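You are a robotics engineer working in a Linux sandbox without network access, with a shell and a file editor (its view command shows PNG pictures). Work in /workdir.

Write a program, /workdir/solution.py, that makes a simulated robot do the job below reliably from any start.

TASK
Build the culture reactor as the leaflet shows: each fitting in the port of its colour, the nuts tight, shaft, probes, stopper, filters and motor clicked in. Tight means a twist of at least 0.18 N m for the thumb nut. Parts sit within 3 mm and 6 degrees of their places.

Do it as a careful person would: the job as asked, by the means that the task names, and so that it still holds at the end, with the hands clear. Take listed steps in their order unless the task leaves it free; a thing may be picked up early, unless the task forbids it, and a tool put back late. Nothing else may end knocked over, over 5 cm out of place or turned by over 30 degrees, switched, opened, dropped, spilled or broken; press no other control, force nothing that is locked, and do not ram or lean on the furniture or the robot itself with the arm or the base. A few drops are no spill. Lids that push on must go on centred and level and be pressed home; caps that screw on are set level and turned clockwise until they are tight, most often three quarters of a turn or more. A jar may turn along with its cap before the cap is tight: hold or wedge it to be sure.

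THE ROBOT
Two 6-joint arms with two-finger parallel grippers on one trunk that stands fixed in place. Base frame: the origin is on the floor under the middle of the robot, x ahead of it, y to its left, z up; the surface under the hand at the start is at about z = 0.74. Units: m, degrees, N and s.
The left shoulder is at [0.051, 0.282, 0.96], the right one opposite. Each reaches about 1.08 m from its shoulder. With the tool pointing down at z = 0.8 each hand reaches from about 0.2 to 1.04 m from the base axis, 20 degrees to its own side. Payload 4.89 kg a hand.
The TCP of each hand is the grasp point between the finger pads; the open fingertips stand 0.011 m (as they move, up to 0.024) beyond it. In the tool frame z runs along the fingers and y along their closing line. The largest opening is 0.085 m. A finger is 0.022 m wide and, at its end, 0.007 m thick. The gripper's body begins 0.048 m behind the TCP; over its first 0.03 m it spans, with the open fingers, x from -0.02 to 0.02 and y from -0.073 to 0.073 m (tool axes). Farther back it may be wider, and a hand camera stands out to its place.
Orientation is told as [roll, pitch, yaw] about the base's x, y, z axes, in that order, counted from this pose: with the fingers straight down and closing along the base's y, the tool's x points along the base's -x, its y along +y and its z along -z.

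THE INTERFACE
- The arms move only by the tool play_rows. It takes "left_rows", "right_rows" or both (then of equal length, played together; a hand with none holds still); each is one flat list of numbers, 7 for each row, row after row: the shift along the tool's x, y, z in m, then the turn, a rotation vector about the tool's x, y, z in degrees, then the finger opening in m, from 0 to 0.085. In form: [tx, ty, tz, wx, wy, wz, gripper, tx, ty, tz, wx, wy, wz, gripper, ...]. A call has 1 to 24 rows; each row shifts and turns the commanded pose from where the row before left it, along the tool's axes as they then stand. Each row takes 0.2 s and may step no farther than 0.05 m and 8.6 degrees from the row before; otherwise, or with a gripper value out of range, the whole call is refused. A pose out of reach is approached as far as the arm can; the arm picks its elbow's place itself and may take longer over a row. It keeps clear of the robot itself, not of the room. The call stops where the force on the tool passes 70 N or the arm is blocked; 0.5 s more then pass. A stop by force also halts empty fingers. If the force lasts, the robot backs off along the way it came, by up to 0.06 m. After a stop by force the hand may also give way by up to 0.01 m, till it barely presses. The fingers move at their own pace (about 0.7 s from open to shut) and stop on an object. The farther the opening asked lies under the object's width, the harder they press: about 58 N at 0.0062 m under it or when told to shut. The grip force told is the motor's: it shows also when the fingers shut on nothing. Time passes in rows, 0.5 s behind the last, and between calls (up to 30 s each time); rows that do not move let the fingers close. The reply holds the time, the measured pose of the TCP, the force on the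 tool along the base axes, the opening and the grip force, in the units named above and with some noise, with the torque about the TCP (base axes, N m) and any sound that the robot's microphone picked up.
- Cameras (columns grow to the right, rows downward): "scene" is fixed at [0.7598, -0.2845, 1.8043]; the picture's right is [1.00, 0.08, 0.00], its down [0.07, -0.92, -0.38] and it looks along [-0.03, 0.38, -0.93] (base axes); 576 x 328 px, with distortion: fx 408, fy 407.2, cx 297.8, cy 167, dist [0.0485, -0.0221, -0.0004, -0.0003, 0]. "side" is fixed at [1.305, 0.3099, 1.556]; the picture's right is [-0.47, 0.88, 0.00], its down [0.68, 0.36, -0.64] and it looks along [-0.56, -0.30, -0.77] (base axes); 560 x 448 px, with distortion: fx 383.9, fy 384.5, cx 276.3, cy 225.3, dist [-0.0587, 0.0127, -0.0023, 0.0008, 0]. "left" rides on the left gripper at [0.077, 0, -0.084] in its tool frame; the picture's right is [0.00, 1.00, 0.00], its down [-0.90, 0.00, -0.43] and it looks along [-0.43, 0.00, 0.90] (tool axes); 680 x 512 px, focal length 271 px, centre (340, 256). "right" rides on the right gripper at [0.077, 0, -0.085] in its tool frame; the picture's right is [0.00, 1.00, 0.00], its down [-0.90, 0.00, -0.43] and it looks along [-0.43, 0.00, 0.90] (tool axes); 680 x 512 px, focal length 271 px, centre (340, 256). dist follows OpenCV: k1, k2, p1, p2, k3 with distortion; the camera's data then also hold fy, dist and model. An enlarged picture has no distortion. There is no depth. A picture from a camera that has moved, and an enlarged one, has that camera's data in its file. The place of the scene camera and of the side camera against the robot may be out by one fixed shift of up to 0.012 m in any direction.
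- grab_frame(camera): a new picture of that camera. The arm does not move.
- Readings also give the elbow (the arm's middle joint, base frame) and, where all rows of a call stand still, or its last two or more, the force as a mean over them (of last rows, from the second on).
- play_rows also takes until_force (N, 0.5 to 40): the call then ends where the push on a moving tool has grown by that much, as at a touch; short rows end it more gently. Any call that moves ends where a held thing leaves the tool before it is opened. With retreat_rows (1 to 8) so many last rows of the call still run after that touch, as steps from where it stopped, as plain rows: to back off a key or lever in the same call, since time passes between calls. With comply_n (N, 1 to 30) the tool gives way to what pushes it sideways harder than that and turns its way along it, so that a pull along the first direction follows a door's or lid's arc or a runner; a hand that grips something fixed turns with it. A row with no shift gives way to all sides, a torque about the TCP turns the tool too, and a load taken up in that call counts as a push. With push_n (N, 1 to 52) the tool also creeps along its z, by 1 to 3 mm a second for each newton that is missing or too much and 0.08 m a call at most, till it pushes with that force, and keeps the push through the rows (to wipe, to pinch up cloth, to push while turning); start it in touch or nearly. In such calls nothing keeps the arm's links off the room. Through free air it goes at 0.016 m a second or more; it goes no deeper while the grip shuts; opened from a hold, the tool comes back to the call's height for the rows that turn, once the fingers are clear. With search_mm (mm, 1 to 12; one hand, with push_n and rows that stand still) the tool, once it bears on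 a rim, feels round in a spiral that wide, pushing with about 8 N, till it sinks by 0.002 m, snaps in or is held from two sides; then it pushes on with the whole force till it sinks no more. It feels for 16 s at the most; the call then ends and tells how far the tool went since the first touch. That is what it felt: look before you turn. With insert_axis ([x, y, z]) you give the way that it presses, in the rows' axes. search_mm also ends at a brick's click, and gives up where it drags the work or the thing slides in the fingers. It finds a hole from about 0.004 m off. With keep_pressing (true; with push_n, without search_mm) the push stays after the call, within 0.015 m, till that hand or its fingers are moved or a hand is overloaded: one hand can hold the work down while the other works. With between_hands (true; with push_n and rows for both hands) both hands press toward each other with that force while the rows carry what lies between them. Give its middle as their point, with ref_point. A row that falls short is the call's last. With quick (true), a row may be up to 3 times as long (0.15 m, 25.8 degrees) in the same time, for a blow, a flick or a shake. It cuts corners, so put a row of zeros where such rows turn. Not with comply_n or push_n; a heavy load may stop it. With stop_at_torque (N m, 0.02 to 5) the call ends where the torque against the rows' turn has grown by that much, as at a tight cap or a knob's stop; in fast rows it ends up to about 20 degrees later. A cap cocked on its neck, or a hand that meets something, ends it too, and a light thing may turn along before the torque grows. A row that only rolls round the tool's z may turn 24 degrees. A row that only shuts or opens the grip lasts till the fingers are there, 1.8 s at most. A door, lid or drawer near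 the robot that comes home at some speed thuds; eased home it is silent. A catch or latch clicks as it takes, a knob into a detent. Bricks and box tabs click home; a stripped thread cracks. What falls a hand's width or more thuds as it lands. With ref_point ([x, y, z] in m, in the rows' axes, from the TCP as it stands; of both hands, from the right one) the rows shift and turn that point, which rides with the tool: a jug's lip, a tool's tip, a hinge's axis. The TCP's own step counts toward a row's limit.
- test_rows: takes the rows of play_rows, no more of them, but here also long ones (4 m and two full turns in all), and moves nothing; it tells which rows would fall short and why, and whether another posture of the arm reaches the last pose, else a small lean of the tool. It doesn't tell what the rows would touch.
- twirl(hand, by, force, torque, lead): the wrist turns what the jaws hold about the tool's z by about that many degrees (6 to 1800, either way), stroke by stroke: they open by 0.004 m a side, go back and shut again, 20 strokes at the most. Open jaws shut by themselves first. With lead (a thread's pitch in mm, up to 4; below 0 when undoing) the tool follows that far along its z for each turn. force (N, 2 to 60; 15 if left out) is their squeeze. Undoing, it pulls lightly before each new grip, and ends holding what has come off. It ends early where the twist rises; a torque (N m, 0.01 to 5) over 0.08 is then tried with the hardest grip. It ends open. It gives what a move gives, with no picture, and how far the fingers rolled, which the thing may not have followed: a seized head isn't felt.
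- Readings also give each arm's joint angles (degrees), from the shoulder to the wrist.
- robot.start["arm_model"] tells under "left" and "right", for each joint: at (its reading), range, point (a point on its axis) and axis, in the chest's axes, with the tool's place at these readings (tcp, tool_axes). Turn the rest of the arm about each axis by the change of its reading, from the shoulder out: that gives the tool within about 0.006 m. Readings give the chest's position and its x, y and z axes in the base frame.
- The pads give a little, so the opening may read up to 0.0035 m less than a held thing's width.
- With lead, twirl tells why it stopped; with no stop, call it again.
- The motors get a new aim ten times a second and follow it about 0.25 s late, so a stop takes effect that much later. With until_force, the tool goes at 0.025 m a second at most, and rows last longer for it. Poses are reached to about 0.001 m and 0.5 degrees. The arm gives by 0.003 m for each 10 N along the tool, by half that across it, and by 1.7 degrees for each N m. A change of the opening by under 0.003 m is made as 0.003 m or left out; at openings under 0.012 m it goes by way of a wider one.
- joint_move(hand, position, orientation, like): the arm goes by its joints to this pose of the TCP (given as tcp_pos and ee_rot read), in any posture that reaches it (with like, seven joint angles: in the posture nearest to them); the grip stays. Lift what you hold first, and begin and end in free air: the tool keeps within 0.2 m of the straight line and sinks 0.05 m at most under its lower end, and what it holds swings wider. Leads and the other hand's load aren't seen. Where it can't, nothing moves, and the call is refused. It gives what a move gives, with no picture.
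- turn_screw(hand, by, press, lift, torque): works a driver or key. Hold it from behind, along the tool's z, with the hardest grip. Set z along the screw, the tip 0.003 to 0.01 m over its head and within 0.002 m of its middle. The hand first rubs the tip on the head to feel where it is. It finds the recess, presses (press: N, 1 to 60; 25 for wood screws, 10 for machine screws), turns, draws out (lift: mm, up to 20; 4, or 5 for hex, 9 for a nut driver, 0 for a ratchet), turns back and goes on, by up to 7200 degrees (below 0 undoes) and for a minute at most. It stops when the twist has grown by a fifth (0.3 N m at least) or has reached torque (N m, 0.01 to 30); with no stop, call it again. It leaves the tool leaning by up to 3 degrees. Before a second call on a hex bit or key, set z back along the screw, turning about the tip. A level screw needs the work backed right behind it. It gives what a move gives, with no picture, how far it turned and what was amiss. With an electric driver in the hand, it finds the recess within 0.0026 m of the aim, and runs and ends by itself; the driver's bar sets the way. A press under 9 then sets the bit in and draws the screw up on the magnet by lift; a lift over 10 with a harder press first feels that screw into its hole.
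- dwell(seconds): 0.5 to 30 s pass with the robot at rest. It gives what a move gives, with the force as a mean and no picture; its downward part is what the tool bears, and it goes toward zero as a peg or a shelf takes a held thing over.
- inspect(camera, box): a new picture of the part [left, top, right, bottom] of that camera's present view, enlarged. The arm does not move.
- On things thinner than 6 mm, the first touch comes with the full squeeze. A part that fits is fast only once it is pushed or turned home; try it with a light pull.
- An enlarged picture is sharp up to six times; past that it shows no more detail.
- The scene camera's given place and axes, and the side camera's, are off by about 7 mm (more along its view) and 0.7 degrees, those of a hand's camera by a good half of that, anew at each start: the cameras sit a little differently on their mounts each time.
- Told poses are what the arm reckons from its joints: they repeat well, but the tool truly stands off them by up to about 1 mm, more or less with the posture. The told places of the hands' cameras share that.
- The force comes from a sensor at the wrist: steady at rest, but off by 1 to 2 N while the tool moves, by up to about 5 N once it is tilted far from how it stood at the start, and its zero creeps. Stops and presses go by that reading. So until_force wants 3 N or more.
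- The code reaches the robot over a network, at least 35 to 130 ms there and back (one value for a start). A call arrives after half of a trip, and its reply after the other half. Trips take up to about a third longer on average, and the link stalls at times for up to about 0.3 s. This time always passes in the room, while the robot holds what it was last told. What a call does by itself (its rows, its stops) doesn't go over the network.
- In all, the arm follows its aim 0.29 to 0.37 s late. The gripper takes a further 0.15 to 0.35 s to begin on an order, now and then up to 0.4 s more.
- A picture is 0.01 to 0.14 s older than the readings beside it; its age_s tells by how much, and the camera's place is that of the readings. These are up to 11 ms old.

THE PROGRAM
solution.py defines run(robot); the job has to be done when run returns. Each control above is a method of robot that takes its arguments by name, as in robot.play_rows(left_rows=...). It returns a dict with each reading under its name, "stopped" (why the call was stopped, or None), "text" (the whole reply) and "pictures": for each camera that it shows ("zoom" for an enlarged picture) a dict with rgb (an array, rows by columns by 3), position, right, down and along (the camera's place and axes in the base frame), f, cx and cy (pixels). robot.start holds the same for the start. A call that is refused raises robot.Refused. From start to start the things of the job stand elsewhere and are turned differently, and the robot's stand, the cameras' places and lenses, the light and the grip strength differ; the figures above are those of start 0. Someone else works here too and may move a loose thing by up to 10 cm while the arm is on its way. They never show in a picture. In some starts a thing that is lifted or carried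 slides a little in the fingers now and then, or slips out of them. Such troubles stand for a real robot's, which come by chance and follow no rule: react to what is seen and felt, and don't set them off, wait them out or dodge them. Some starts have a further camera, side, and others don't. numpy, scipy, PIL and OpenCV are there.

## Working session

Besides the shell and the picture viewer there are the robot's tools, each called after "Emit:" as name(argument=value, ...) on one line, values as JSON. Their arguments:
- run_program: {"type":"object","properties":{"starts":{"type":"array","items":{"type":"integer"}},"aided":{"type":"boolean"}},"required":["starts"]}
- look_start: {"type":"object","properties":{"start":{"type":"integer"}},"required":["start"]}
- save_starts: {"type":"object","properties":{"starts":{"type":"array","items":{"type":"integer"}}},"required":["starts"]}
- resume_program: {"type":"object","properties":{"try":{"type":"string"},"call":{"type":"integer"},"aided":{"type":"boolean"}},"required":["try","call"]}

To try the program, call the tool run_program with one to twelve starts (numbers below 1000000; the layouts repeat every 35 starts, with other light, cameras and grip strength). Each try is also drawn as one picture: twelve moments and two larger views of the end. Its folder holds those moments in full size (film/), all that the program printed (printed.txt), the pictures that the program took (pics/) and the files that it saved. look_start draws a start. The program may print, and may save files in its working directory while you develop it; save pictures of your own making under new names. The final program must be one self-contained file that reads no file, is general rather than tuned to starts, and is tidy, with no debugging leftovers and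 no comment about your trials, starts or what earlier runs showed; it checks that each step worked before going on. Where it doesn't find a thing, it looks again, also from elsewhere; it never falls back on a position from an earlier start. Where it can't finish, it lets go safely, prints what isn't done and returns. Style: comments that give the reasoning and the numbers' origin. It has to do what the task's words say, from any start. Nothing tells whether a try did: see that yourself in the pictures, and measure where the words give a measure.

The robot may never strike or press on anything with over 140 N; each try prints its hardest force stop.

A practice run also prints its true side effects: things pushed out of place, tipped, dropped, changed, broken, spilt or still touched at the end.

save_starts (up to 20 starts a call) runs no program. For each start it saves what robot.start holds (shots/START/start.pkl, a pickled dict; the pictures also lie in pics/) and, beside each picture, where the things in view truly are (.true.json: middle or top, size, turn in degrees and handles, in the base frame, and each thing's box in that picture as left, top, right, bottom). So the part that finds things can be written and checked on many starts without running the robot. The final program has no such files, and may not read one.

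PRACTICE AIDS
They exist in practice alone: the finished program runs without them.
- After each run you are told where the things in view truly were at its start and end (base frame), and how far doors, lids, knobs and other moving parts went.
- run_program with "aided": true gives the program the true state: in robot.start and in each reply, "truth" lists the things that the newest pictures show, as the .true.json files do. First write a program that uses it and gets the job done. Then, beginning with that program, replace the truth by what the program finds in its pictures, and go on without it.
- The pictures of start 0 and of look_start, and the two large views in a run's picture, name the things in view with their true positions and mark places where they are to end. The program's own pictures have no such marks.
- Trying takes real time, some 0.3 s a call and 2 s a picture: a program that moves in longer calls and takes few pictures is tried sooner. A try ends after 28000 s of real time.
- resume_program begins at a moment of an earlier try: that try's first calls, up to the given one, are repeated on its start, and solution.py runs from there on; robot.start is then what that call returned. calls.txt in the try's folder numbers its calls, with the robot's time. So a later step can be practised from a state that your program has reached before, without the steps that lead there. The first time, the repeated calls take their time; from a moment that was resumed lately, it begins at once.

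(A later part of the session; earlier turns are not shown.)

```bash
cd /workdir/dev; cat p7_job.py
```

```text
from p6_hand import *


# ---------------------------------------------------------------- the whole job

# Points of the bench that the left hand looks at, with its yaw and lean; the right hand's are mirrored.
SURVEY = ((0.62, 0.38, 0, -8), (0.86, 0.45, 75, 0), (0.98, 0.36, 0, 14), (0.92, 0.10, -30, 14), (0.68, 0.08, -90, -8),
          (0.42, 0.08, -150, -8), (0.40, 0.30, -150, -8))
NEAR = 0.805  # from this distance to the base's middle, the arm works all three studs with the fingers down
ATTEMPTS, SEARCHES = 8, 9  # how many tries and how many surveys of the bench one step may take
CLICKS = ('stirrer shaft', 'blanking stopper', 'temperature probe', 'oxygen probe', 'acidity probe', 'filter', 'motor')
FITTINGS = {'blanking stopper': ('black', 14), 'temperature probe': ('yellow', 60), 'oxygen probe': ('blue', 70),
            'acidity probe': ('red', 70), 'vent condenser': ('orange', 40), 'air pipe': ('green', 75)}  # port, stem

# The leaflet's steps: the part, what it goes on, and its Seat. The lower rings are let go early,
# where the palm is still clear of the shaft's top, and slide down the rest.
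STEPS = [('stirrer shaft', 'base', (0, 0, BEARING_FLOOR), 18, 0),
         ('steel impeller', 'stirrer shaft', (0, 0, 18), 103, 26),
         ('spacer sleeve', 'stirrer shaft', (0, 0, 37), 84, 14),
         ('plastic impeller', 'stirrer shaft', (0, 0, 57), 64, 0),
         ('head plate', 'base', (0, 0, VESSEL_TOP), 38, 0),
         *[('thumb nut', 'base', (*round_about(STUD_CIRCLE, a), VESSEL_TOP + PLATE_TOP), 16, 6) for a in STUD_ANGLES],
         ('drive coupling', 'stirrer shaft', (0, 0, 107), 14, 0),
         *[(name, 'head plate', (*round_about(PORT_CIRCLE, PORTS[port]), COLLAR_TOP - stem), stem, 0)
           for name, (port, stem) in FITTINGS.items()],
         ('filter', 'vent condenser', (0, 0, 77), 9, 0),
         ('filter', 'air pipe', (0, 0, 112), 9, 0),
         ('motor', 'head plate', (0, 0, 13), 29, 0)]


class Job:
    def __init__(self, robot):
        self.robot, self.world = robot, World()
        self.hands = [Hand(robot, side, self.world) for side in ('left', 'right')]
        self.base, self.builder = self.world.one('base'), None
        self.ready = False  # whether the base is within reach and measured
        self.surveys, self.fitted = 0, []

    def use(self, hand):
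        """Only one hand is over the bench at a time."""
        for other in self.hands:
            if other is not hand:
                other.park()
        return hand

    def on_bench(self):
        """The small parts that lie about."""
        return [t for t in self.world.things if t.kind and not t.carrier and t.name not in BIG
                and not any(hand.held is t for hand in self.hands)]

    # ---- finding things

    def survey(self):
        """Pictures of the whole bench from 0.48 m above it, each time from somewhat different places."""
        views, aside = [], 0.06 * heading(135 * self.surveys) * (self.surveys > 0)
        self.surveys += 1
        for hand in sorted(self.hands, key=lambda hand: hand is (self.builder or self.hands[0])):
            for x, y, yaw, lean in SURVEY:
                point = aside + (x, y * hand.sign, TABLE)
                T = viewpoint(point, yaw * hand.sign, lean, 8, 0.48 / math.cos(math.radians(lean + 8)))
                if hand.linkage.reaches(T):
                    self.use(hand).go(T, grip=OPEN)
                    hand.move(still=1)
                    views.append(hand.picture([140, 0, 540, 301]))  # the part that is clear of the fingers
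        return views

    def nearest_hand(self, point):
        """The building hand, whose camera is known best, unless the point is far from it."""
        return self.use(min(self.hands, key=lambda hand: flat_distance(point, hand.linkage.foot) - 0.1 * (hand is self.builder)))

    def find_lost(self):
        world = self.world
        for again in range(3):
            if not any(thing.lost for thing in world.things):
                break
            self.ready &= not self.base.lost
            for thing in self.on_bench():  # as a last resort: one part may have been taken for another
                thing.lost |= again == 2
            views = self.survey()
            find_big_things(views, world)
            if self.builder:  # the reactor hides much from afar
                for yaw in (0, 90, 180, 270):
                    with contextlib.suppress(Trouble):
                        views.append(self.use(self.builder).peer(self.base, self.base.middle, 0.17, 0.38, yaw, 25))
            found = find_small_parts(views, world, self.on_bench())
            log('survey', [(t.name[:5], mm(t.middle[:2])) for t in world.things[1:] if t.name in BIG], 'LOST' * any(t.lost for t in world.things), [t.name for t in world.things if t.lost], views)  # dev
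            for thing in found if self.builder else ():  # what has fallen may lie in any way
                with contextlib.suppress(Trouble):
                    self.nearest_hand(thing.middle).examine(thing)
            places = Plan(views).clutter([t for t in world.things[1:] if not t.lost], world.shelves())
            log('clutter', mm(places[:8]))  # dev
            for _ in range(4):
                lost = [thing for thing in world.things if thing.lost and thing.name not in BIG]
                if lost and places:
                    with contextlib.suppress(Trouble):
                        self.nearest_hand(places[0]).scrutinise(lost, places[0])
                    places = [place for place in places if np.linalg.norm((place - places[0]) * (1, 1, 0.3)) > 0.02]

    def take_stock(self):
        for hand in self.hands:
            hand.rise(CRUISE + 0.01 - hand.aim[2, 3])
        self.find_lost()
        rack = self.world.one('rack')
        self.builder = min(self.hands, key=lambda hand: max(flat_distance(self.base.middle, hand.linkage.foot),
                                                            flat_distance(rack.middle, hand.linkage.foot) - 0.06))

    def measure_base(self, yaws):
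        """Measures the base; from several sides, also how the camera sits on its mount."""
        hand, (seen, others) = self.use(self.builder), self.world.whole(self.base)
        top = apply(seen.T, (0, 0, VESSEL_TOP * MM))
        outward = bearing(top - hand.linkage.foot)
        views = [hand.peer(self.base, top, 0.1, distance, outward + yaw, slant)
                 for yaw, (distance, slant) in zip(yaws, itertools.cycle([(0.19, 25), (0.28, 10)]))]
        seen.T = best_poses(seen, spins(seen.T, range(-12, 13, 2)), views, others, shift_grid(0.015, 1.5 * MM), 1.5 * MM)[0]
        if agreement(seen, views, others, tolerance=1.5 * MM)[0][0] < PRESENT:
            hand.miss(self.base, 'the base is not where it was')
        arms = [hand] if len(views) > 2 else []
        refine({seen: freedom(3 * MM, yaw=2)}, views, others, (2 * MM, *FINE, 0.3 * MM), arms)
        log('base', mm(seen.T[:3, 3]), '%.2f' % bearing(seen.T[:, 0]), dm(self.base.T, seen.T), 'agree %.2f %.2f' % (agreement(seen, views, others)[0][0], agreement(seen, views, others, tolerance=1.5 * MM)[0][0]), dm(np.eye(4), hand.camera_fix), *[(seen, v) for v in views])  # dev
        hand.calibrated |= bool(arms)
        self.world.move(self.base, seen.T)

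    # ---- making room

    def space(self, points, ignore):
        """How far each place on the bench is from the nearest thing or from the edge."""
        skins = np.concatenate([thing.skin[::3, :2] for thing in self.world.apart_from(*ignore)])
        return np.minimum(KDTree(skins).query(points[:, :2])[0], self.world.inside_bench(points) - 0.005)

    def free_spots(self, thing, ignore=()):
        """Places on the bench within reach of the building arm, those that are roomy and near the part first."""
        grid = np.mgrid[0.3:1:0.015, -0.5:0.6:0.015].reshape(2, -1).T
        grid = grid[[0.4 < flat_distance(point, self.builder.linkage.foot) < 0.89 for point in grid]]
        room = self.space(grid, [thing, *ignore]) - thing.shape.ball[1]
        merit = np.minimum(room, 0.08) - 0.1 * np.linalg.norm(grid - thing.middle[:2], axis=1)
        spots = []
        for k in np.argsort(-merit):
            if room[k] > 0.006 and all(flat_distance(grid[k], spot) > 0.05 for spot in spots):
                spots.append(grid[k])
        return spots[:16]

    def rack_seat(self, thing):
        return Seat(self.world.one('rack'), rack_place(thing.name), RACK_TOP - RACK_FLOOR)

    def placings(self, hand, thing, grasp, spot, new=lambda T: True):
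        """The seats in which the hand can set the part down with that grasp: first standing, then lying."""
        kind, opening = thing.kind, thing.kind.width + RELEASE
        if spot is None:
            if hand.puts(thing, grasp, self.rack_seat(thing)) is not None:
                yield self.rack_seat(thing)
            return
        rests = [np.eye(4)] if kind.stands else []
        if not kind.period or thing.tilt > 155:  # turned so that the fingers' closing line is level
            rests += list(spins(poses_on((0, 0, 0), kind, kind.rests[:1])[0], np.array([90, 270]) - bearing(grasp[:3, 1])))
        for rest in rests:
            frames = np.array([standing(*spot, yaw=yaw) @ rest for yaw in ALL_ROUND])
            for frame in hand.stances(frames[list(map(new, frames))], grasp, opening, HOVER, thing):
                yield Seat(None, frame)
                if rest[2, 2] > 0.9 and not kind.keyed:
                    break

    def relocation(self, thing, suits, spots):
        """A hand, a grasp and a seat that suits, on one of the spots; the spot None is the part's hole in the rack."""
        def way(T):
            return tuple(np.round(3 * T[:3, 1 if thing.kind.keyed else 2]))
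        takes = {}
        for hand in self.hands:  # with the fingers as nearly straight down as may be, a few for each lean
            every = sorted(hand.takes(thing), key=lambda grasp: round((thing.T @ grasp)[2, 2], 2))
            leans = itertools.groupby(every, lambda grasp: round(grasp[2, 2], 2))
            takes[hand] = [grasp for _, same in leans for grasp in itertools.islice(same, 2 if thing.kind.keyed else 3)]
        for spot in spots:
            tried = set()
            for hand in sorted(self.hands, key=lambda hand: hand is not self.builder):
                for grasp in takes[hand]:
                    for seat in self.placings(hand, thing, grasp, spot, lambda T: way(T) not in tried):
                        if way(seat.T) not in tried and suits(seat.T):
                            return hand, grasp, seat
                        tried.add(way(seat.T))
        return None

    def resting_spots(self, thing):
        return [None] * (thing.name in RACK and not thing.carrier) + self.free_spots(thing)

    def relocate(self, thing, suits, spots=None):
        """Sets the part down in a pose that suits, if there is a way to."""
        view = None
        for _ in range(3):  # the plan is made again once the hand that is to take the part has measured it
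            found = self.relocation(thing, suits, spots or self.resting_spots(thing))
            if not found:
                return False
            hand, grasp, seat = found
            if view and view.arm is hand:
                break
            view = self.use(hand).examine(thing)
        log('relocate', thing.name, hand.side, mm(seat.T[:2, 3]), 'lean %.0f' % angle(-grasp[:3, 2], UP), 'tilt %.0f to %.0f' % (thing.tilt, angle(seat.T[:3, 2], UP)))  # dev
        hand.pick(thing, grasp, view)
        hand.release(seat, hand.place(seat))
        return True

    def put_down(self, hand):
        """Puts the held part back in the rack or on a free spot, in any way that its grasp allows."""
        thing = hand.held
        seats = (seat for spot in self.resting_spots(thing) for seat in self.placings(hand, thing, inverse(hand.hold), spot))
        seat = next(seats, None)
        if seat is None:
            raise Trouble(f'there is nowhere to put the {thing.name} down')
        log('put down', thing.name, mm(seat.T[:3, 3]))  # dev
        self.use(hand).release(seat, hand.place(seat))

    def clear_away(self, things, points):
        """Moves the things to where they are well away from all the points."""
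        tree = KDTree(points[:, :2])
        for thing in things:
            if not self.relocate(thing, lambda T: tree.query(thing.moved(T).skin[:, :2])[0].min() > 0.04):
                raise Trouble(f'the {thing.name} cannot be moved out of the way')

    def make_room(self, thing, suits):
        """Clears the spot with the fewest small parts on it, of those to which the part could then be moved."""
        small = [t for t in self.on_bench() if t is not thing]
        everything, radius = self.world.things, thing.shape.ball[1]

        def blockers(spot):
            return [t for t in small if flat_distance(t.middle, spot) < radius + t.shape.ball[1] + 0.01]
        for spot in sorted(self.free_spots(thing, small), key=lambda spot: len(blockers(spot))):
            self.world.things = self.world.apart_from(*blockers(spot))
            found = self.relocation(thing, suits, [spot])
            self.world.things = everything
            if found:
                self.clear_away(blockers(spot), shift_grid(radius, 0.01) + (*spot, 0))
                return self.relocate(thing, suits, [spot])
        return False

    def could(self, thing, seat, steepest):
        """A test of whether the building hand could take the part to the seat from a given pose."""
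        def test(T):
            before, thing.T = thing.T, T
            grasp = self.builder.plan(thing, seat, steepest)
            thing.T = before
            return grasp is not None
        return test

    def draw_base_near(self):
        """Finds the shortest slide that brings the base within reach, clears its way and slides it."""
        base, foot, options = self.base, self.builder.linkage.foot, []
        if flat_distance(base.middle, foot) < NEAR + 0.012 or self.world.one('head plate').carrier:
            return
        things = [t for t in self.world.apart_from(base) if not t.carrier]
        skins = [apply(inverse(base.T), t.skin[::3])[:, :2] for t in things]
        for shift in shift_grid(0.22, 0.01):
            if NEAR - 0.04 < flat_distance(base.middle + shift, foot) < NEAR:
                way = np.linspace(0.2, 1, 5)[:, None, None] * (shift @ base.T[:3, :3])[:2]
                blockers = [t for t, skin in zip(things, skins) if within(skin - way, base.shape.box[:, :2], 0.012).any()]
                if all(t.kind for t in blockers):
                    options.append((np.linalg.norm(shift) + 0.05 * len(blockers), shift, blockers))
        if not options:
            raise Trouble('there is no room to bring the base within reach')
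        _, shift, blockers = min(options, key=lambda option: option[0])
        log('draw', mm(shift), [t.name for t in blockers])  # dev
        self.clear_away(blockers, np.concatenate([base.skin + k * shift for k in (0.5, 1)]))
        self.measure_base([0])
        self.builder.drag(base, shift)

    def draw_plate_near(self, plate):
        """Pulls the plate, which no hand can lift from where it lies, as far toward an arm as its way is clear."""
        hand = min(self.hands, key=lambda hand: flat_distance(plate.middle, hand.linkage.foot))
        far = flat_distance(plate.middle, hand.linkage.foot)
        self.use(hand).examine(plate)
        for shift in sorted(shift_grid(0.1, 0.02), key=lambda shift: flat_distance(plate.middle + shift, hand.linkage.foot)):
            if flat_distance(plate.middle + shift, hand.linkage.foot) > far - 0.02:
                return
            way = raised(line(plate.T, shifted(plate.T, shift)), 0.01)
            if self.world.room(plate.shape, way, [plate]).min() > 0.01 and hand.pull(plate, shift):
                log('pulled', mm(shift))  # dev
                raise Trouble('the head plate had to be pulled nearer')

    def push_clear(self, thing):
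        """Pushes a part that lies awkwardly toward where there is more room and an arm is nearer."""
        shifts = np.array([length * heading(way) for way in range(0, 360, 15) for length in (0.03, 0.06, 0.09, 0.13, 0.17)])
        ends = thing.middle + shifts
        far = np.min([np.linalg.norm((ends - hand.linkage.foot)[:, :2], axis=1) for hand in self.hands], 0)
        merit = np.minimum(self.space(ends, [thing]), 0.08) - 0.15 * np.linalg.norm(shifts, axis=1) - np.maximum(far - 0.87, 0) / 2
        hindered = min(self.world.room(thing.shape, raised(thing.T[None], 3 * MM), [thing])[0], 0) - 2 * MM
        for k in np.argsort(-merit)[:60]:
            way = raised(line(thing.T, shifted(thing.T, shifts[k])), 3 * MM)
            if self.world.inside_bench(ends[k]) > 0.05 and self.world.room(thing.shape, way, [thing]).min() > hindered:
                for hand in self.hands:
                    if self.use(hand).shove(thing, shifts[k]):
                        hand.examine(thing)
                        return True
        return False

    # ---- building

    def fetch(self, thing, seat):
        """Gets the part into the building hand, in a grasp that serves for the seat."""
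        hand = self.builder
        direct = self.could(thing, seat, thing.kind.lean)
        for _ in range(6):
            if direct(thing.T):
                view = self.use(hand).examine(thing)
                grasp = hand.plan(thing, seat, thing.kind.lean)
                if grasp is not None:
                    log('pick', thing.name, 'lean %.0f' % angle(-grasp[:3, 2], UP), mm(grasp[:3, 3]))  # dev
                    return hand.pick(thing, grasp, view)
            if self.relocate(thing, direct) or self.make_room(thing, direct):
                continue
            if thing.kind.keyed:
                self.draw_plate_near(thing)
            # Failing that, it is first laid so that it can be stood up from there.
            stand = self.rack_seat(thing) if thing.name in RACK else Seat(None, standing(*self.free_spots(thing)[0]))
            if thing.tilt >= 25 and self.relocate(thing, self.could(thing, stand, 60)):
                continue
            if thing.kind.keyed or thing.carrier or not self.push_clear(thing):
                break
        for hand in self.hands:
            hand.shunned.clear()
        raise Trouble(f'there is no way to bring the {thing.name} to its place')

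    def fit_in(self, thing, seat):
        """Takes the step up from wherever it stands: the part loose, in the hand, or in its seat."""
        hand = self.builder
        if thing.carrier is seat.host:
            thing.T = seat.T
        else:
            if hand.held is not thing:
                self.fetch(thing, seat)
            spin = self.use(hand).place(seat)
            if thing.name in CLICKS and not hand.clicked() and angle(hand.aim[:3, 2], -UP) < 8:
                hand.push(28)  # with much more it would slide in the fingers
                log('  push', hand.force, hand.heard)  # dev
            hand.release(seat, spin)
        if thing.name in CLICKS and not hand.clicked():
            self.use(hand).press(thing)
        if thing.name == 'thumb nut':
            self.use(hand).tighten(thing)
        self.use(hand).confirm(thing, seat)
        # What has twice borne more than any push fit takes, and sits right, is home even if no click was heard.
        if thing.name in CLICKS and not hand.clicked() and hand.pressed.count(thing) < 2:
            raise Trouble(f'the {thing.name} did not click')
        self.fitted.append(thing)

    def choose(self, name):
        """The part of that name to go on with: one already under way, else the nearest."""
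        parts = [t for t in self.world.named(name) if t not in self.fitted and not t.lost]
        if not parts:
            raise Trouble(f'the {name} cannot be found')
        return min(parts, key=lambda t: (t is not self.builder.held, t not in self.world.laden(self.base),
                                         flat_distance(t.middle, self.builder.linkage.foot)))

    def step(self, name, host, at, depth, short):
        seat, surveys = Seat(self.world.one(host), pose(np.array(at) * MM), depth, short), self.surveys
        self.builder.heard = ''
        for attempt in range(ATTEMPTS):
            if self.surveys >= surveys + SEARCHES:
                break
            try:
                for thing in self.world.named(name):  # what slipped right over its seat may have dropped in
                    if thing.lost and flat_distance(thing.T[:3, 3], seat.mouth) < 0.015 and not thing.kind.keyed:
                        thing.T, thing.carrier = seat.T, seat.host
                self.find_lost()
                for hand in self.hands:  # a part in the hand gets one more try as it is held
                    if hand.held and (hand is not self.builder or hand.held.name != name or attempt % 2 == 0):
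                        self.put_down(hand)
                if not self.ready or attempt == 3:
                    self.draw_base_near()
                    self.measure_base([0, 80, 150, -150, -80])
                    self.ready = True
                return self.fit_in(self.choose(name), seat)
            except Exception as trouble:  # whatever it was, a new look and another attempt beat stopping half way
                print(f'{name}, attempt {attempt + 1}: {trouble}')
                log('TROUBLE', trouble, *[__import__('traceback').format_exc()[-600:]] * (not isinstance(trouble, Trouble)))  # dev
        raise Trouble(f'the {name} could not be fitted')

    def stand_back(self):
        """Leaves the hands empty and clear of the bench."""
        for hand in self.hands:
            for _ in range(3):
                with contextlib.suppress(Trouble):
                    if hand.held:
                        self.put_down(hand)
                    hand.park()

    def stages(self):  # dev
        return [self.take_stock, *[functools.partial(self.step, *step) for step in STEPS]]  # dev


def run(robot):
    job = Job(robot)
    try:
        job.take_stock()
        for step in STEPS:
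            job.step(*step)
        print('The reactor is built.')
    except Trouble as trouble:
        print(f'Stopped: {trouble}. Not fitted:', ', '.join(step[0] for step in STEPS[len(job.fitted):]))
    job.stand_back()
```

```bash
cd /workdir/dev; cat p6_hand.py
```

```text
from p5_survey import *


# ---------------------------------------------------------------- handling one part

PAD = 11 * MM  # half a finger's width
ALL_ROUND = range(0, 360, 10)
LEANS = (0, 12, 22, 30, 38, 45, 52, 60, 75, 90, 105, 120)  # between the fingers and the part's axis
SLACK, RELEASE = 9 * MM, 7 * MM  # how much wider than the part the fingers are when they come and when they leave
HOVER = 30 * MM  # how high over its seat's mouth a part waits while it is looked at
FINE = (1.2 * MM, 0.6 * MM, 0.3 * MM)  # distances over which edges are sought in close pictures
TWIST = 0.18  # N m: what the task calls tight
PRESENT = 0.3  # least agreement of a part that is really there; a bare bench gives about 0.1
CLEAR = 0.45  # below this, a part that is there may still lie otherwise than thought


class Seat:
    """Where a part belongs: its pose in the host's frame (no host: the bench), how far it slides in, and how
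    far short of the end the hand lets go of it."""

    def __init__(self, host, local, depth=0, short=0):
        self.host, self.local, self.depth, self.short = host, local, depth * MM, short * MM

    @property
    def T(self):
        return self.host.T @ self.local if self.host else self.local

    @property
    def mouth(self):
        return self.T[:3, 3] + self.depth * UP


def grasps(thing, steepest):
    """Poses of the hand in the part's frame, those most nearly along its axis first, and the part's frames to
    try them in: all round if it stands, else those that have the hand more or less on top."""
    kind, lows, flip = thing.kind, thing.kind.lows, np.eye(4)
    lying = 25 < thing.tilt < 155
    frames = spins(thing.T, bearing(-thing.T[2, :3]) + np.array([0, -8, 8, -15, 15, -22, 22, -30, 30]) if lying else ALL_ROUND)
    if thing.tilt >= 155:  # on its head, it is taken from the other end
        lows, flip = [5 * MM], pose(kind.length * UP, turn((0, 1, 0), 180))
    closed, floor = hand_shape(round(kind.width / MM) + 1), thing.foot[2] + 2 * MM
    floor += 1.5 * MM * (floor > TABLE + 6 * MM)  # other tops are less well known than the bench
    for lean, low in itertools.product(LEANS, lows):
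        sin, cos = math.sin(math.radians(lean)), abs(math.cos(math.radians(lean)))
        # How far the pads' leading corner passes the axis. On a lying part the tips have to stay off the bench,
        # and a shallow grasp lets the hand roll toward one finger.
        passes = [PAD * cos + 12 * MM * sin]
        if lying:
            spare = apply(frames[0], (12 * MM * sin, 0, low + PAD * sin))[2] - floor
            spare -= PAD * abs(math.cos(math.radians(lean - thing.tilt + 90)))
            deepest = passes[0] + min(spare, 0) / math.sin(math.radians(thing.tilt))
            passes = [deepest, 4 * MM] if deepest > 5.5 * MM else [deepest] if deepest > 2 * MM else []
        for beyond, axes in itertools.product(passes, [hand_axes(180, -lean), hand_axes(0, lean)][:2 if lean else 1]):
            grasp = flip @ pose((beyond - PAD * cos, 0, low + PAD * sin) - tip_length(kind.width) * axes[:, 2], axes)
            if angle(grasp[:3, 2], -UP) < steepest + 1 and closed.distance(apply(inverse(grasp), kind.shape.skin), MM).min() > 0:
                yield frames, grasp


def way_out(thing):
    """How far a part must be lifted straight up: 40 mm off the bench, and 125 out of a hole and past its neighbours."""
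    return 0.125 if thing.name in RACK and thing.tilt < 25 or thing.T[2, 3] > TABLE + 0.04 else 0.04


class Hand(Arm):
    def __init__(self, *basics):
        super().__init__(*basics)
        self.shunned = []  # poses in which the hand failed to take a part
        self.pressed = []  # the parts that it has pressed on

    # ---- choosing grasps

    def stances(self, frames, grasp, opening, rise, thing, point=None, least=TIGHT):
        """Those of the part's frames in which the hand can take up the grasp and rise from it, best first:
        with more room, a free sight of the point, and less turning of the wrist."""
        if not len(frames):
            return
        poses = frames @ grasp
        joints, able = self.linkage.joints(poses)
        able &= self.linkage.joints(raised(poses, rise))[1] & (poses[:, 2, 2] < -0.45)
        for T in self.shunned:
            able &= (np.abs(poses - T)[:, :3] > [0.25, 0.25, 0.25, 0.01]).any((1, 2))
        if not able.any():
            return
        frames, poses, joints = frames[able], poses[able], joints[able]
        room = self.room(poses, opening, [thing])
        merit = np.minimum(room, 8 * MM) - 0.5 * MM * np.abs(joints[:, 5] - self.linkage.joints(self.aim)[0][0, 5])
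        merit -= 1 * MM * (np.abs(joints[:, 5]) > 2.7) + 1 * MM * (joints[:, 2] < 0.35)  # near the joints' ends
        if point is not None:
            merit += 3 * MM * self.sees(raised(poses, rise), point, [thing])
        for k in np.argsort(-merit):
            if room[k] > least and self.open_above(poses[k], opening, [thing], least):
                yield frames[k]

    def stance(self, *conditions, **more):
        return next(self.stances(*conditions, **more), None)

    def takes(self, thing, steepest=180):
        """The grasps in which the hand can take the part from where it is."""
        for frames, grasp in grasps(thing, steepest):
            starts = self.stances(frames, grasp, thing.kind.width + SLACK, way_out(thing), thing, thing.middle)
            for frame in itertools.islice(starts, None if thing.kind.keyed else 1):
                yield inverse(thing.T) @ frame @ grasp

    def puts(self, thing, grasp, seat, least=TIGHT):
        """The part's frame at the seat in which the hand can best let go of it, or None."""
        frames = spins(raised(seat.T, seat.short), [0] if thing.kind.keyed else ALL_ROUND)
        rise = seat.depth - seat.short + HOVER
        return self.stance(frames, grasp, thing.kind.width + RELEASE, rise, thing, seat.mouth, least)

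    def plan(self, thing, seat, steepest):
        """A grasp that serves both where the part is and at the seat, or None."""
        return next((grasp for grasp in self.takes(thing, steepest) if self.puts(thing, grasp, seat) is not None), None)

    # ---- taking a part

    def miss(self, thing, why):
        """Gives up on the part's place, and on that of the rack or holder that it stood in."""
        thing.lost = True
        if thing.carrier and not thing.carrier.kind and thing.carrier.name != 'base':
            thing.carrier.lost = True
        raise Trouble(why)

    def fit(self, thing, views, poses, reach):
        """Fits a part that rests somewhere to close pictures, and gives it with its agreement. It may lean a little
        where it stands in a hole."""
        others = self.world.apart_from(thing)
        seen = fit_part(thing.name, poses, views, others, reach)
        refine({seen: freedom(2 * MM, 0.2 * MM, 3, 0.7 if thing.carrier else 0)}, views, others, FINE)
        return seen, agreement(seen, views[-1:], others)[0][0]

    def accept(self, thing, seen, score, view):
        log('fit', thing.name, mm(seen.middle), 'by', mm(seen.middle - thing.middle), 'tilt %.1f' % seen.tilt, 'agree %.2f' % score, (seen, view))  # dev
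        if score < PRESENT:
            self.miss(thing, f'the {thing.name} is not where it was')
        thing.T = seen.T

    def examine(self, thing):
        """Measures the part from above, and gives the picture. End-on, a rod looks much like the hole that it
        stands in, so it is seen from a slant."""
        radius, kind = thing.shape.ball[1], thing.kind
        view = self.peer(thing, thing.middle, radius + 14 * MM, radius + 0.16, slant=30 if thing.carrier else 10)
        yaws = (-4, 0, 4) if kind.keyed or thing.tilt > 5 else range(0, kind.period or 1, 15)
        poses = [pose(thing.middle, turn(UP, yaw)) @ pose(-thing.middle) @ thing.T for yaw in yaws]
        seen, score = self.fit(thing, [view], poses, (6 if thing.carrier else 12) * MM)
        if not thing.carrier and not kind.keyed:  # from close by, it may plainly rest in another way than thought
            other, better = self.fit(thing, [view], poses_on(thing.foot, kind, kind.rests), 12 * MM)
            log('  rests %.2f %.2f' % (score, better), 'differ %.0f' % angle(other.T[:3, 2], seen.T[:3, 2]))  # dev
            if better > score + 0.04:
                seen, score = other, better
            if PRESENT / 2 < score < CLEAR and self.scrutinise([thing], thing.foot):
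                return view
        self.accept(thing, seen, score, view)
        return view

    def scrutinise(self, things, place):
        """Looks at the place from three sides for any of the parts, resting or else leaning in any way on what
        is there. Tells whether it found one."""
        others, yaw = self.world.apart_from(*things), bearing(place - self.linkage.foot)
        reach = max(22 * MM, *[thing.kind.length / 2 + 8 * MM for thing in things])
        radius = reach + max(thing.shape.ball[1] for thing in things)
        views = [self.peer(things[0], place + 0.015 * UP, radius, 0.15 + radius, yaw + aside, 25) for aside in (0, 110, -110)]
        levels = [shelf[0, 2] for shelf in self.world.shelves() if abs(shelf[0, 2] - place[2]) < 0.05
                  and cv2.pointPolygonTest(cv2.convexHull(shelf[:, :2].astype(np.float32)), place[:2], True) > -reach]
        best = 0, None, None
        for leaning in (False, True):
            for thing, z in itertools.product({t.name: t for t in things}.values(), levels):
                tilts = range(8, 180, 8 if thing.shape.ball[1] > 0.03 else 16) if leaning else thing.kind.rests
                seen = fit_part(thing.name, poses_on((*place[:2], z), thing.kind, tilts), views, others, reach, leaning)
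                refine({seen: freedom(1 * MM, 1 * MM * leaning, 3, 3 * leaning)}, views, others, FINE)
                score = loose_agreement(seen, views, others, 1 * MM)
                log('  scrutiny', thing.name, leaning, mm(seen.middle), 'tilt %.0f agree %.2f' % (seen.tilt, score))  # dev
                best = max(best, (score - 0.03 * leaning, thing, seen), key=lambda trial: trial[0])
            if best[0] > CLEAR + 0.1:
                break
        score, thing, seen = best
        log('scrutinised', mm(place), '%.2f' % score, *[(seen, view) for view in views if seen])  # dev
        if score > CLEAR - 0.05:
            thing.T, thing.carrier, thing.lost = seen.T, None, False
        return score > CLEAR - 0.05

    def close_on(self, thing):
        self.move(grip=0, still=2)
        if abs(self.opening - thing.kind.width + 1 * MM) > 2 * MM:  # the pads give by about a millimetre
            log('  opening', mm(self.opening))  # dev
            self.move(grip=thing.kind.width + SLACK, still=1)
            self.rise(0.04)
            self.miss(thing, f'the fingers did not close on the {thing.name} as they should')

    def pick(self, thing, grasp, view):
        kind = thing.kind
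        self.shunned.append(thing.T @ grasp)
        self.go(raised(thing.T @ grasp, 0.04), grip=kind.width + SLACK)
        views = [view, self.look(thing.middle, thing.shape.ball[1] + 6 * MM)]
        self.accept(thing, *self.fit(thing, views, [thing.T], 3 * MM), views[1])
        if any(self.steer(raised(thing.T @ grasp, height), until_force=7) for height in (12 * MM, 0)):
            self.rise(0.04)
            self.miss(thing, f'the fingers met something on their way to the {thing.name}')
        self.close_on(thing)
        log('grip', mm(self.opening), dm(thing.T @ grasp, self.at), self.force)  # dev
        # The pads centre the part between them and lay its axis along their faces.
        hold = inverse(self.at) @ thing.T
        square = Rotation.align_vectors([hold[:3, 2] * (1, 0, 1)], [hold[:3, 2]])[0].as_matrix()
        rotation = square @ hold[:3, :3]
        self.hold = pose(apply(hold, kind.touched) * (1, 0, 1) - rotation @ kind.touched, rotation)
        self.held, self.heard, thing.carrier = thing, '', None
        self.shunned.clear()
        self.rise(way_out(thing))

    # ---- putting it in

    def study_hold(self):
        """Measures how the part sits in the fingers. One picture tells little of its distance from the camera, so
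        the part is taken to be near where it was gripped, unless it has plainly slid or swung: tells which."""
        thing, others, kind = self.held, self.world.apart_from(self.held), self.held.kind
        view = self.look(thing.middle, thing.shape.ball[1] + 8 * MM)
        (x, y, z), pivot = self.at[:3, :3].T, apply(thing.T, kind.touched)
        across = np.cross(y, thing.T[:3, 2])

        def best(T, shifts, tolerance):
            """The larger a change, the more clearly it has to show: by 0.005 for each degree or mm."""
            way = np.linalg.norm(apply(T, kind.touched) + shifts - pivot, axis=1) / MM
            scores = agreement(thing.moved(T), [view], others, shifts, tolerance)[0]
            scores -= 0.005 * (angle(T[:3, 2], thing.T[:3, 2]) + way)
            return scores.max(), shifted(T, shifts[scores.argmax()])

        def fitted(T, slide, swing):
            trial = thing.moved(T)
            columns = [[*shift, 0, 0, 0] for shift in (slide * x, 0.4 * MM * y, slide * z)]
            columns += [[*np.cross(w, trial.middle - pivot), *w] for w in np.radians([swing * y, swing * across, 3 * T[:3, 2]])]
            refine({trial: np.array(columns).T}, [view], others, FINE)
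            return best(trial.T, np.zeros((1, 3)), 0.4 * MM)
        step = math.degrees(1.4 * MM / thing.shape.ball[1])
        slides = shift_grid(0.01, 0.8 * MM, x, z)
        spun = spins(thing.T, np.arange(-24, 25, round(2 * step)) if kind.period else [0])
        if kind.keyed:  # too many turns to try each with every swing
            spun = [thing.T, max(spun, key=lambda T: best(T, slides, 1.2 * MM)[0])]
        trials = [best(pose(pivot, turn(y, swing) @ turn(across, roll)) @ pose(-pivot) @ T, slides, 0.6 * MM)
                  for swing in np.arange(-16, 16, step) for roll in (-step, 0, step) for T in spun]
        slid = max((fitted(T, 2 * MM, 4) for _, T in sorted(trials, key=lambda trial: -trial[0])[:8]), key=lambda fit: fit[0])
        kept = fitted(thing.T, 0.4 * MM, 1.5)
        changed = slid[0] > kept[0] + 0.06
        log('hold', '%.2f' % kept[0], dm(thing.T, kept[1]), 'SLID' if changed else 'slid', '%.2f' % slid[0], dm(thing.T, slid[1]), (thing.moved((slid if changed else kept)[1]), view))  # dev
        thing.T = (slid if changed else kept)[1]
        self.hold = inverse(self.at) @ thing.T
        return changed

    def sight(self, seat):
        """Corrects the host's place by what shows round the mouth of the seat, from the posture in which the
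        part goes in; the arm's own errors are then the same in the picture and in the move."""
        host, others = self.world.whole(seat.host)
        view = self.look(seat.mouth, max(0.028, 1.3 * self.held.shape.box[1, 0]))
        refine({host: freedom(1.5 * MM, yaw=0.3)}, [view], others, (2 * MM, *FINE))
        score, length = agreement(host, [view], others)
        log('sight', host.name, dm(seat.host.T, host.T), 'agree %.2f of %.0f' % (score[0], length / MM), (host, view))  # dev
        if score[0] > PRESENT:
            self.world.move(seat.host, host.T)
        elif length > 0.03:  # with less than that in view, the picture tells nothing either way
            self.world.one('rack' if seat.host.name == 'rack' else 'base').lost = True
            raise Trouble(f'the {host.name} is not where it was')

    def place(self, seat):
        """Takes the held part to the seat and slides it in as far as a light push goes. Gives its turn there."""
        thing = self.held

        def above(height):
            return raised(seat.T @ spin @ inverse(self.hold), height)

        def gap():
            return thing.T[2, 3] - seat.T[2, 3] - seat.short
        for _ in range(2):
            frame = self.puts(thing, inverse(self.hold), seat, least=0.5 * MM)
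            if frame is None:
                raise Trouble(f'the {thing.name} cannot be put in as it is held')
            spin = inverse(raised(seat.T, seat.short)) @ frame
            self.go(above(seat.depth + HOVER))
            if not self.study_hold():
                break
        if seat.host:
            self.sight(seat)
        self.heard = ''
        for height in (seat.depth + 12 * MM, seat.depth + 3 * MM, seat.short - 2.5 * MM):
            stopped = self.steer(above(height), until_force=6)
            log('  down', mm(height), dm(above(0), self.at), self.force, stopped and 'STOP', self.heard)  # dev
            if stopped:
                break
        if seat.host and gap() > 4 * MM:
            self.push(8, search_mm=3.5)
            log('  SEARCH', dm(above(0), self.at), self.force, self.heard)  # dev
        if gap() > 4 * MM and not self.clicked():
            self.rise(seat.depth - seat.short + HOVER - gap())
            raise Trouble(f'the {thing.name} did not go in')
        return spin

    def push(self, newtons, path=(), **options):
        """Pushes straight down, then eases off: the arm gives by 0.3 mm a newton, so its aim is that much too deep."""
        down = [float(value) for value in -self.aim[2, :3]]
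        if not self.play(path, still=0 if len(path) else 8, push_n=newtons, insert_axis=down, **options):
            log('    pushed', self.force)  # dev
            self.aim = raised(self.at, -0.3 * MM * newtons)
            self.play([self.at])

    def release(self, seat, spin):
        thing, self.held = self.held, None
        self.move(grip=thing.kind.width + RELEASE, still=1)
        thing.T, thing.carrier = seat.T @ spin, seat.host
        self.rise(0.045)

    def clicked(self):
        return 'snap' in self.heard or 'click' in self.heard

    def press(self, thing):
        """Presses on the part's top with shut fingertips, harder each time, till it clicks. Push fits take up
        to 45 N by the task's description."""
        grasp = pose((0, 0, thing.kind.length + tip_length(0)), FINGERS_DOWN)
        frame = self.stance(spins(thing.T, ALL_ROUND), grasp, 0, 0.02, thing)
        if frame is None:
            raise Trouble(f'the top of the {thing.name} cannot be reached')
        top = frame @ grasp
        self.go(raised(top, 0.02), grip=0)
        self.steer(raised(top, 8 * MM))
        if not self.steer(raised(top, -5 * MM), until_force=5):
            self.rise(0.04)
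            self.miss(thing, f'the top of the {thing.name} was not felt')
        log('  touch', dm(top, self.at), self.force, self.heard)  # dev
        for newtons in (20, 35, 50):
            if not self.clicked():
                self.push(newtons)
                log('  press', newtons, dm(top, self.at), self.force, self.heard)  # dev
        self.pressed.append(thing)
        self.rise(0.03)
        self.move(grip=thing.kind.width + RELEASE, still=1)

    def confirm(self, thing, seat):
        """Makes sure by a picture, if need be by a second one from the side, that the part sits in its seat."""
        top, radius = apply(thing.T, (0, 0, thing.kind.length - 8 * MM)), max(0.025, 1.2 * thing.shape.box[1, 0])
        others = self.world.apart_from(thing)
        shifts = np.arange(-2 * MM, seat.depth + 2 * MM, 0.5 * MM)[:, None] * UP
        poses, views = spins(thing.T, range(0, thing.kind.period % 360 or 1, 10)), [self.look(top, radius)]
        for second in (False, True):
            if second:
                views.append(self.peer(thing, top, radius, 0.16, bearing(-self.aim[:3, 0]) + 90, slant=30))
            seen = thing.moved(best_poses(thing, poses, views, others, shifts, 0.6 * MM)[0])
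            refine({seen: freedom(0.5 * MM, 1 * MM, 2, 0.5)}, views, others, FINE)
            there, high = agreement(seen, views, others)[0][0] > PRESENT, seen.T[2, 3] - seat.T[2, 3]
            log('confirm', thing.name, mm(seen.T[:3, 3] - seat.T[:3, 3]), 'agree %.2f' % agreement(seen, views, others)[0][0], (seen, views[-1]))  # dev
            if there and high < 2.5 * MM:
                return
        if there:
            thing.T, thing.carrier = seen.T, None
            raise Trouble(f'the {thing.name} sits {high / MM:.0f} mm too high')
        thing.lost = True
        raise Trouble(f'the {thing.name} is not in its seat')

    # ---- the nuts, and things that have to be slid

    def tighten(self, nut):
        """Screws the nut down in strokes of the wrist, with the tool's axis on the stud."""
        grasp = pose((0, 0, 7 * MM + tip_length(nut.kind.width)), FINGERS_DOWN)
        opening = nut.kind.width + 8 * MM
        start = nut.T @ grasp
        roll = math.degrees(self.linkage.joints(start)[0][0, 5])
        sweep = spins(start, roll + np.arange(-156, 157, 12))  # clockwise, from one end of the joint to the other
        clear = self.linkage.joints(sweep)[1] & (self.room(sweep, opening, [nut, nut.carrier]) > TIGHT)
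        runs = [list(run) for free, run in itertools.groupby(range(len(sweep)), lambda k: clear[k]) if free]
        sweep = sweep[max(runs, key=len, default=[])]
        if len(sweep) < 5:
            raise Trouble('there is no room to turn the thumb nut')
        self.go(raised(sweep[0], 0.025), grip=opening)
        if any(self.steer(raised(sweep[0], height), until_force=7) for height in (12 * MM, 0)):
            self.rise(0.04)
            raise Trouble('the fingers met something on their way to the thumb nut')

        def reached():
            return np.abs(sweep[:, :3, 0] - self.aim[:3, 0]).sum(1).argmin()

        def rolls():
            """The sweep about the tool's z as it now stands: only rows that do nothing but roll may turn 24 degrees."""
            return spins(self.aim, 12 * (np.arange(len(sweep)) - reached()))
        # Fast strokes run it down till it drags on the gasket. From there it is turned step by step, till the
        # twist has three times read half as much again as what counts as tight; in the grip it jitters by 0.05.
        snug, proofs = False, 0
        for _ in range(math.ceil(9 * 360 / 12 / (len(sweep) - 1))):  # the thread is 6 turns long
            idle = self.torque[2]
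            self.close_on(nut)
            snug = snug or self.play(rolls()[1:], degrees=23.9, stop_at_torque=0.1)
            twists = []  # dev
            for T in rolls()[reached() + 1:]:
                self.move([T], degrees=23.9, still=2)
                proofs += self.torque[2] - idle > 1.5 * TWIST
                twists.append('%.2f' % (self.torque[2] - idle))  # dev
                if proofs == 3:
                    break
            log('  stroke', len(sweep), mm(self.opening), dm(nut.T @ grasp, self.at)[0], *twists)  # dev
            self.move(grip=opening, still=1)
            if proofs == 3:
                break
            self.move(rolls()[:reached()][::-1], degrees=23.9, still=2)
        self.rise(0.04)
        if proofs < 3:
            raise Trouble('the thumb nut did not get tight')

    def drag(self, base, shift):
        """Slides the base over the bench by its vessel's wall, at its leading side so that it does not swing round."""
        wall, opening = (VESSEL_OUTSIDE + VESSEL_INSIDE) / 2 * MM, 22 * MM
        grips = [(frame, pose((wall, 0, VESSEL_TOP * MM), hand_axes(yaw))) for frame in spins(base.T, ALL_ROUND) for yaw in (90, -90)]
        for frame, grasp in sorted(grips, key=lambda grip: -grip[0][:3, 0] @ shift):
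            ends = (frame, None), (shifted(frame, shift), base)
            if all(self.stance(end[None], grasp, opening, 0.04, ignore) is not None for end, ignore in ends):
                break
        else:
            raise Trouble('the base cannot be gripped')
        self.go(raised(frame @ grasp, 0.04), grip=opening)
        if any(self.steer(raised(frame @ grasp, height), until_force=7) for height in (0.026, 0)):
            self.rise(0.04)
            self.miss(base, 'the fingers met something on their way to the base')
        self.move(grip=0, still=2)
        before = self.at[:3, 3]
        self.play([shifted(self.aim, shift)], step=0.005, until_force=35)  # it slides at about 13 N
        log('drag', mm(shift), mm(self.at[:3, 3] - before), mm(self.opening), self.force)  # dev
        self.world.move(base, shifted(base.T, (self.at[:3, 3] - before) * (1, 1, 0)))
        self.aim = self.at
        self.move(grip=opening, still=3)
        self.rise(0.04)

    def pull(self, plate, shift):
        """Slides the head plate over the bench with shut fingertips pressed on its leading edge, which is some
        60 mm nearer than its boss. Tells whether there was a way to."""
        edge = apply(plate.T, PLATE_TOP * MM * UP) + 0.056 * unit(shift)
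        for lean, side in itertools.product(LEANS[:8], (1, -1)):
            axes = hand_axes(90 - 90 * side, lean * side)
            grasp = pose(PAD * math.sin(math.radians(lean)) * UP - tip_length(0) * axes[:, 2], axes)
            for frame in self.stances(spins(pose(edge), ALL_ROUND), grasp, 0, 0.02, plate):
                path = line(frame @ grasp, shifted(frame @ grasp, shift))
                if self.linkage.reaches(path) and self.room(path, 0, [plate]).min() > TIGHT and self.open_above(path[-1], 0, [plate]):
                    self.go(raised(frame @ grasp, 0.02), grip=0)
                    self.steer(raised(frame @ grasp, 8 * MM))
                    self.steer(raised(frame @ grasp, -3 * MM), until_force=5)
                    self.push(12, [shifted(self.aim, shift)], step=0.005)  # four times the plate's weight
                    self.rise(0.03)
                    plate.lost = True
                    return True
        return False

    def shove(self, thing, shift):
        """Pushes a part that cannot be gripped where it lies: with a finger's flat back, or with both fingers
        a little apart, so that it stays before them. Where something stands close by, the fingers may meet the
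        part off its middle or near its top. Tells whether there was a way to."""
        way, opening = unit(shift), min(thing.kind.width / 3, 9 * MM)
        side, body, half = np.cross(UP, way), thing.skin - thing.foot, 7.5 * MM + opening / 2
        corners = np.array(list(itertools.product((-PAD, 0, PAD), (-half, 0, half), [tip_length(opening)])))
        slants = sorted(itertools.product((0, 20, -20, 40, -40), (0, 20, -20, 35, -35)), key=lambda slant: math.hypot(*slant))
        axes = np.array([pose(rotation=hand_axes(bearing(way) + yaw, *slant)) for slant in slants for yaw in (0, 180, 90, 270)])
        tips = corners @ axes[:, :3, :3].transpose(0, 2, 1)
        axes[:, :3, 3] = -np.c_[tips[:, 4, :2], tips[..., 2].min(1)]
        for height, aside, back in itertools.product((4 * MM, body[:, 2].max() - 3.5 * MM), (0, 7 * MM, -7 * MM), (0.018, 0.032)):
            met = body[(np.abs(body @ side - aside) < 14 * MM) & (body[:, 2] > height)]
            if not len(met):
                continue
            starts = shifted(axes, thing.foot + ((met @ way).min() - back) * way + aside * side + height * UP)
            starts = starts[self.linkage.joints(starts)[1] & (self.world.clearance(tips + starts[:, None, :3, 3], [], 0.01).min(1) > TIGHT)]
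            for start in starts[self.room(starts, opening) > TIGHT][:8] if len(starts) else ():
                path = line(start, shifted(start, shift + (back - PAD) * way))
                if (self.linkage.reaches(path) and self.room(path, opening, [thing]).min() > TIGHT
                        and self.open_above(start, opening) and self.open_above(path[-1], opening, [thing])):
                    self.go(raised(start, 0.04), grip=opening)
                    if not self.steer(start, until_force=7):
                        self.play(path, step=0.005, until_force=7)
                    log('shoved', thing.name, mm(shift), mm([height, aside, back]), 'slant %.0f' % angle(-start[:3, 2], UP), dm(start, self.at)[0])  # dev
                    thing.T = shifted(thing.T, max((self.at - start)[:3, 3] @ way - back + PAD, 0) * way)
                    self.play([shifted(self.aim, -4 * MM * way)])
                    self.rise(0.04)
                    return True
        return False
```

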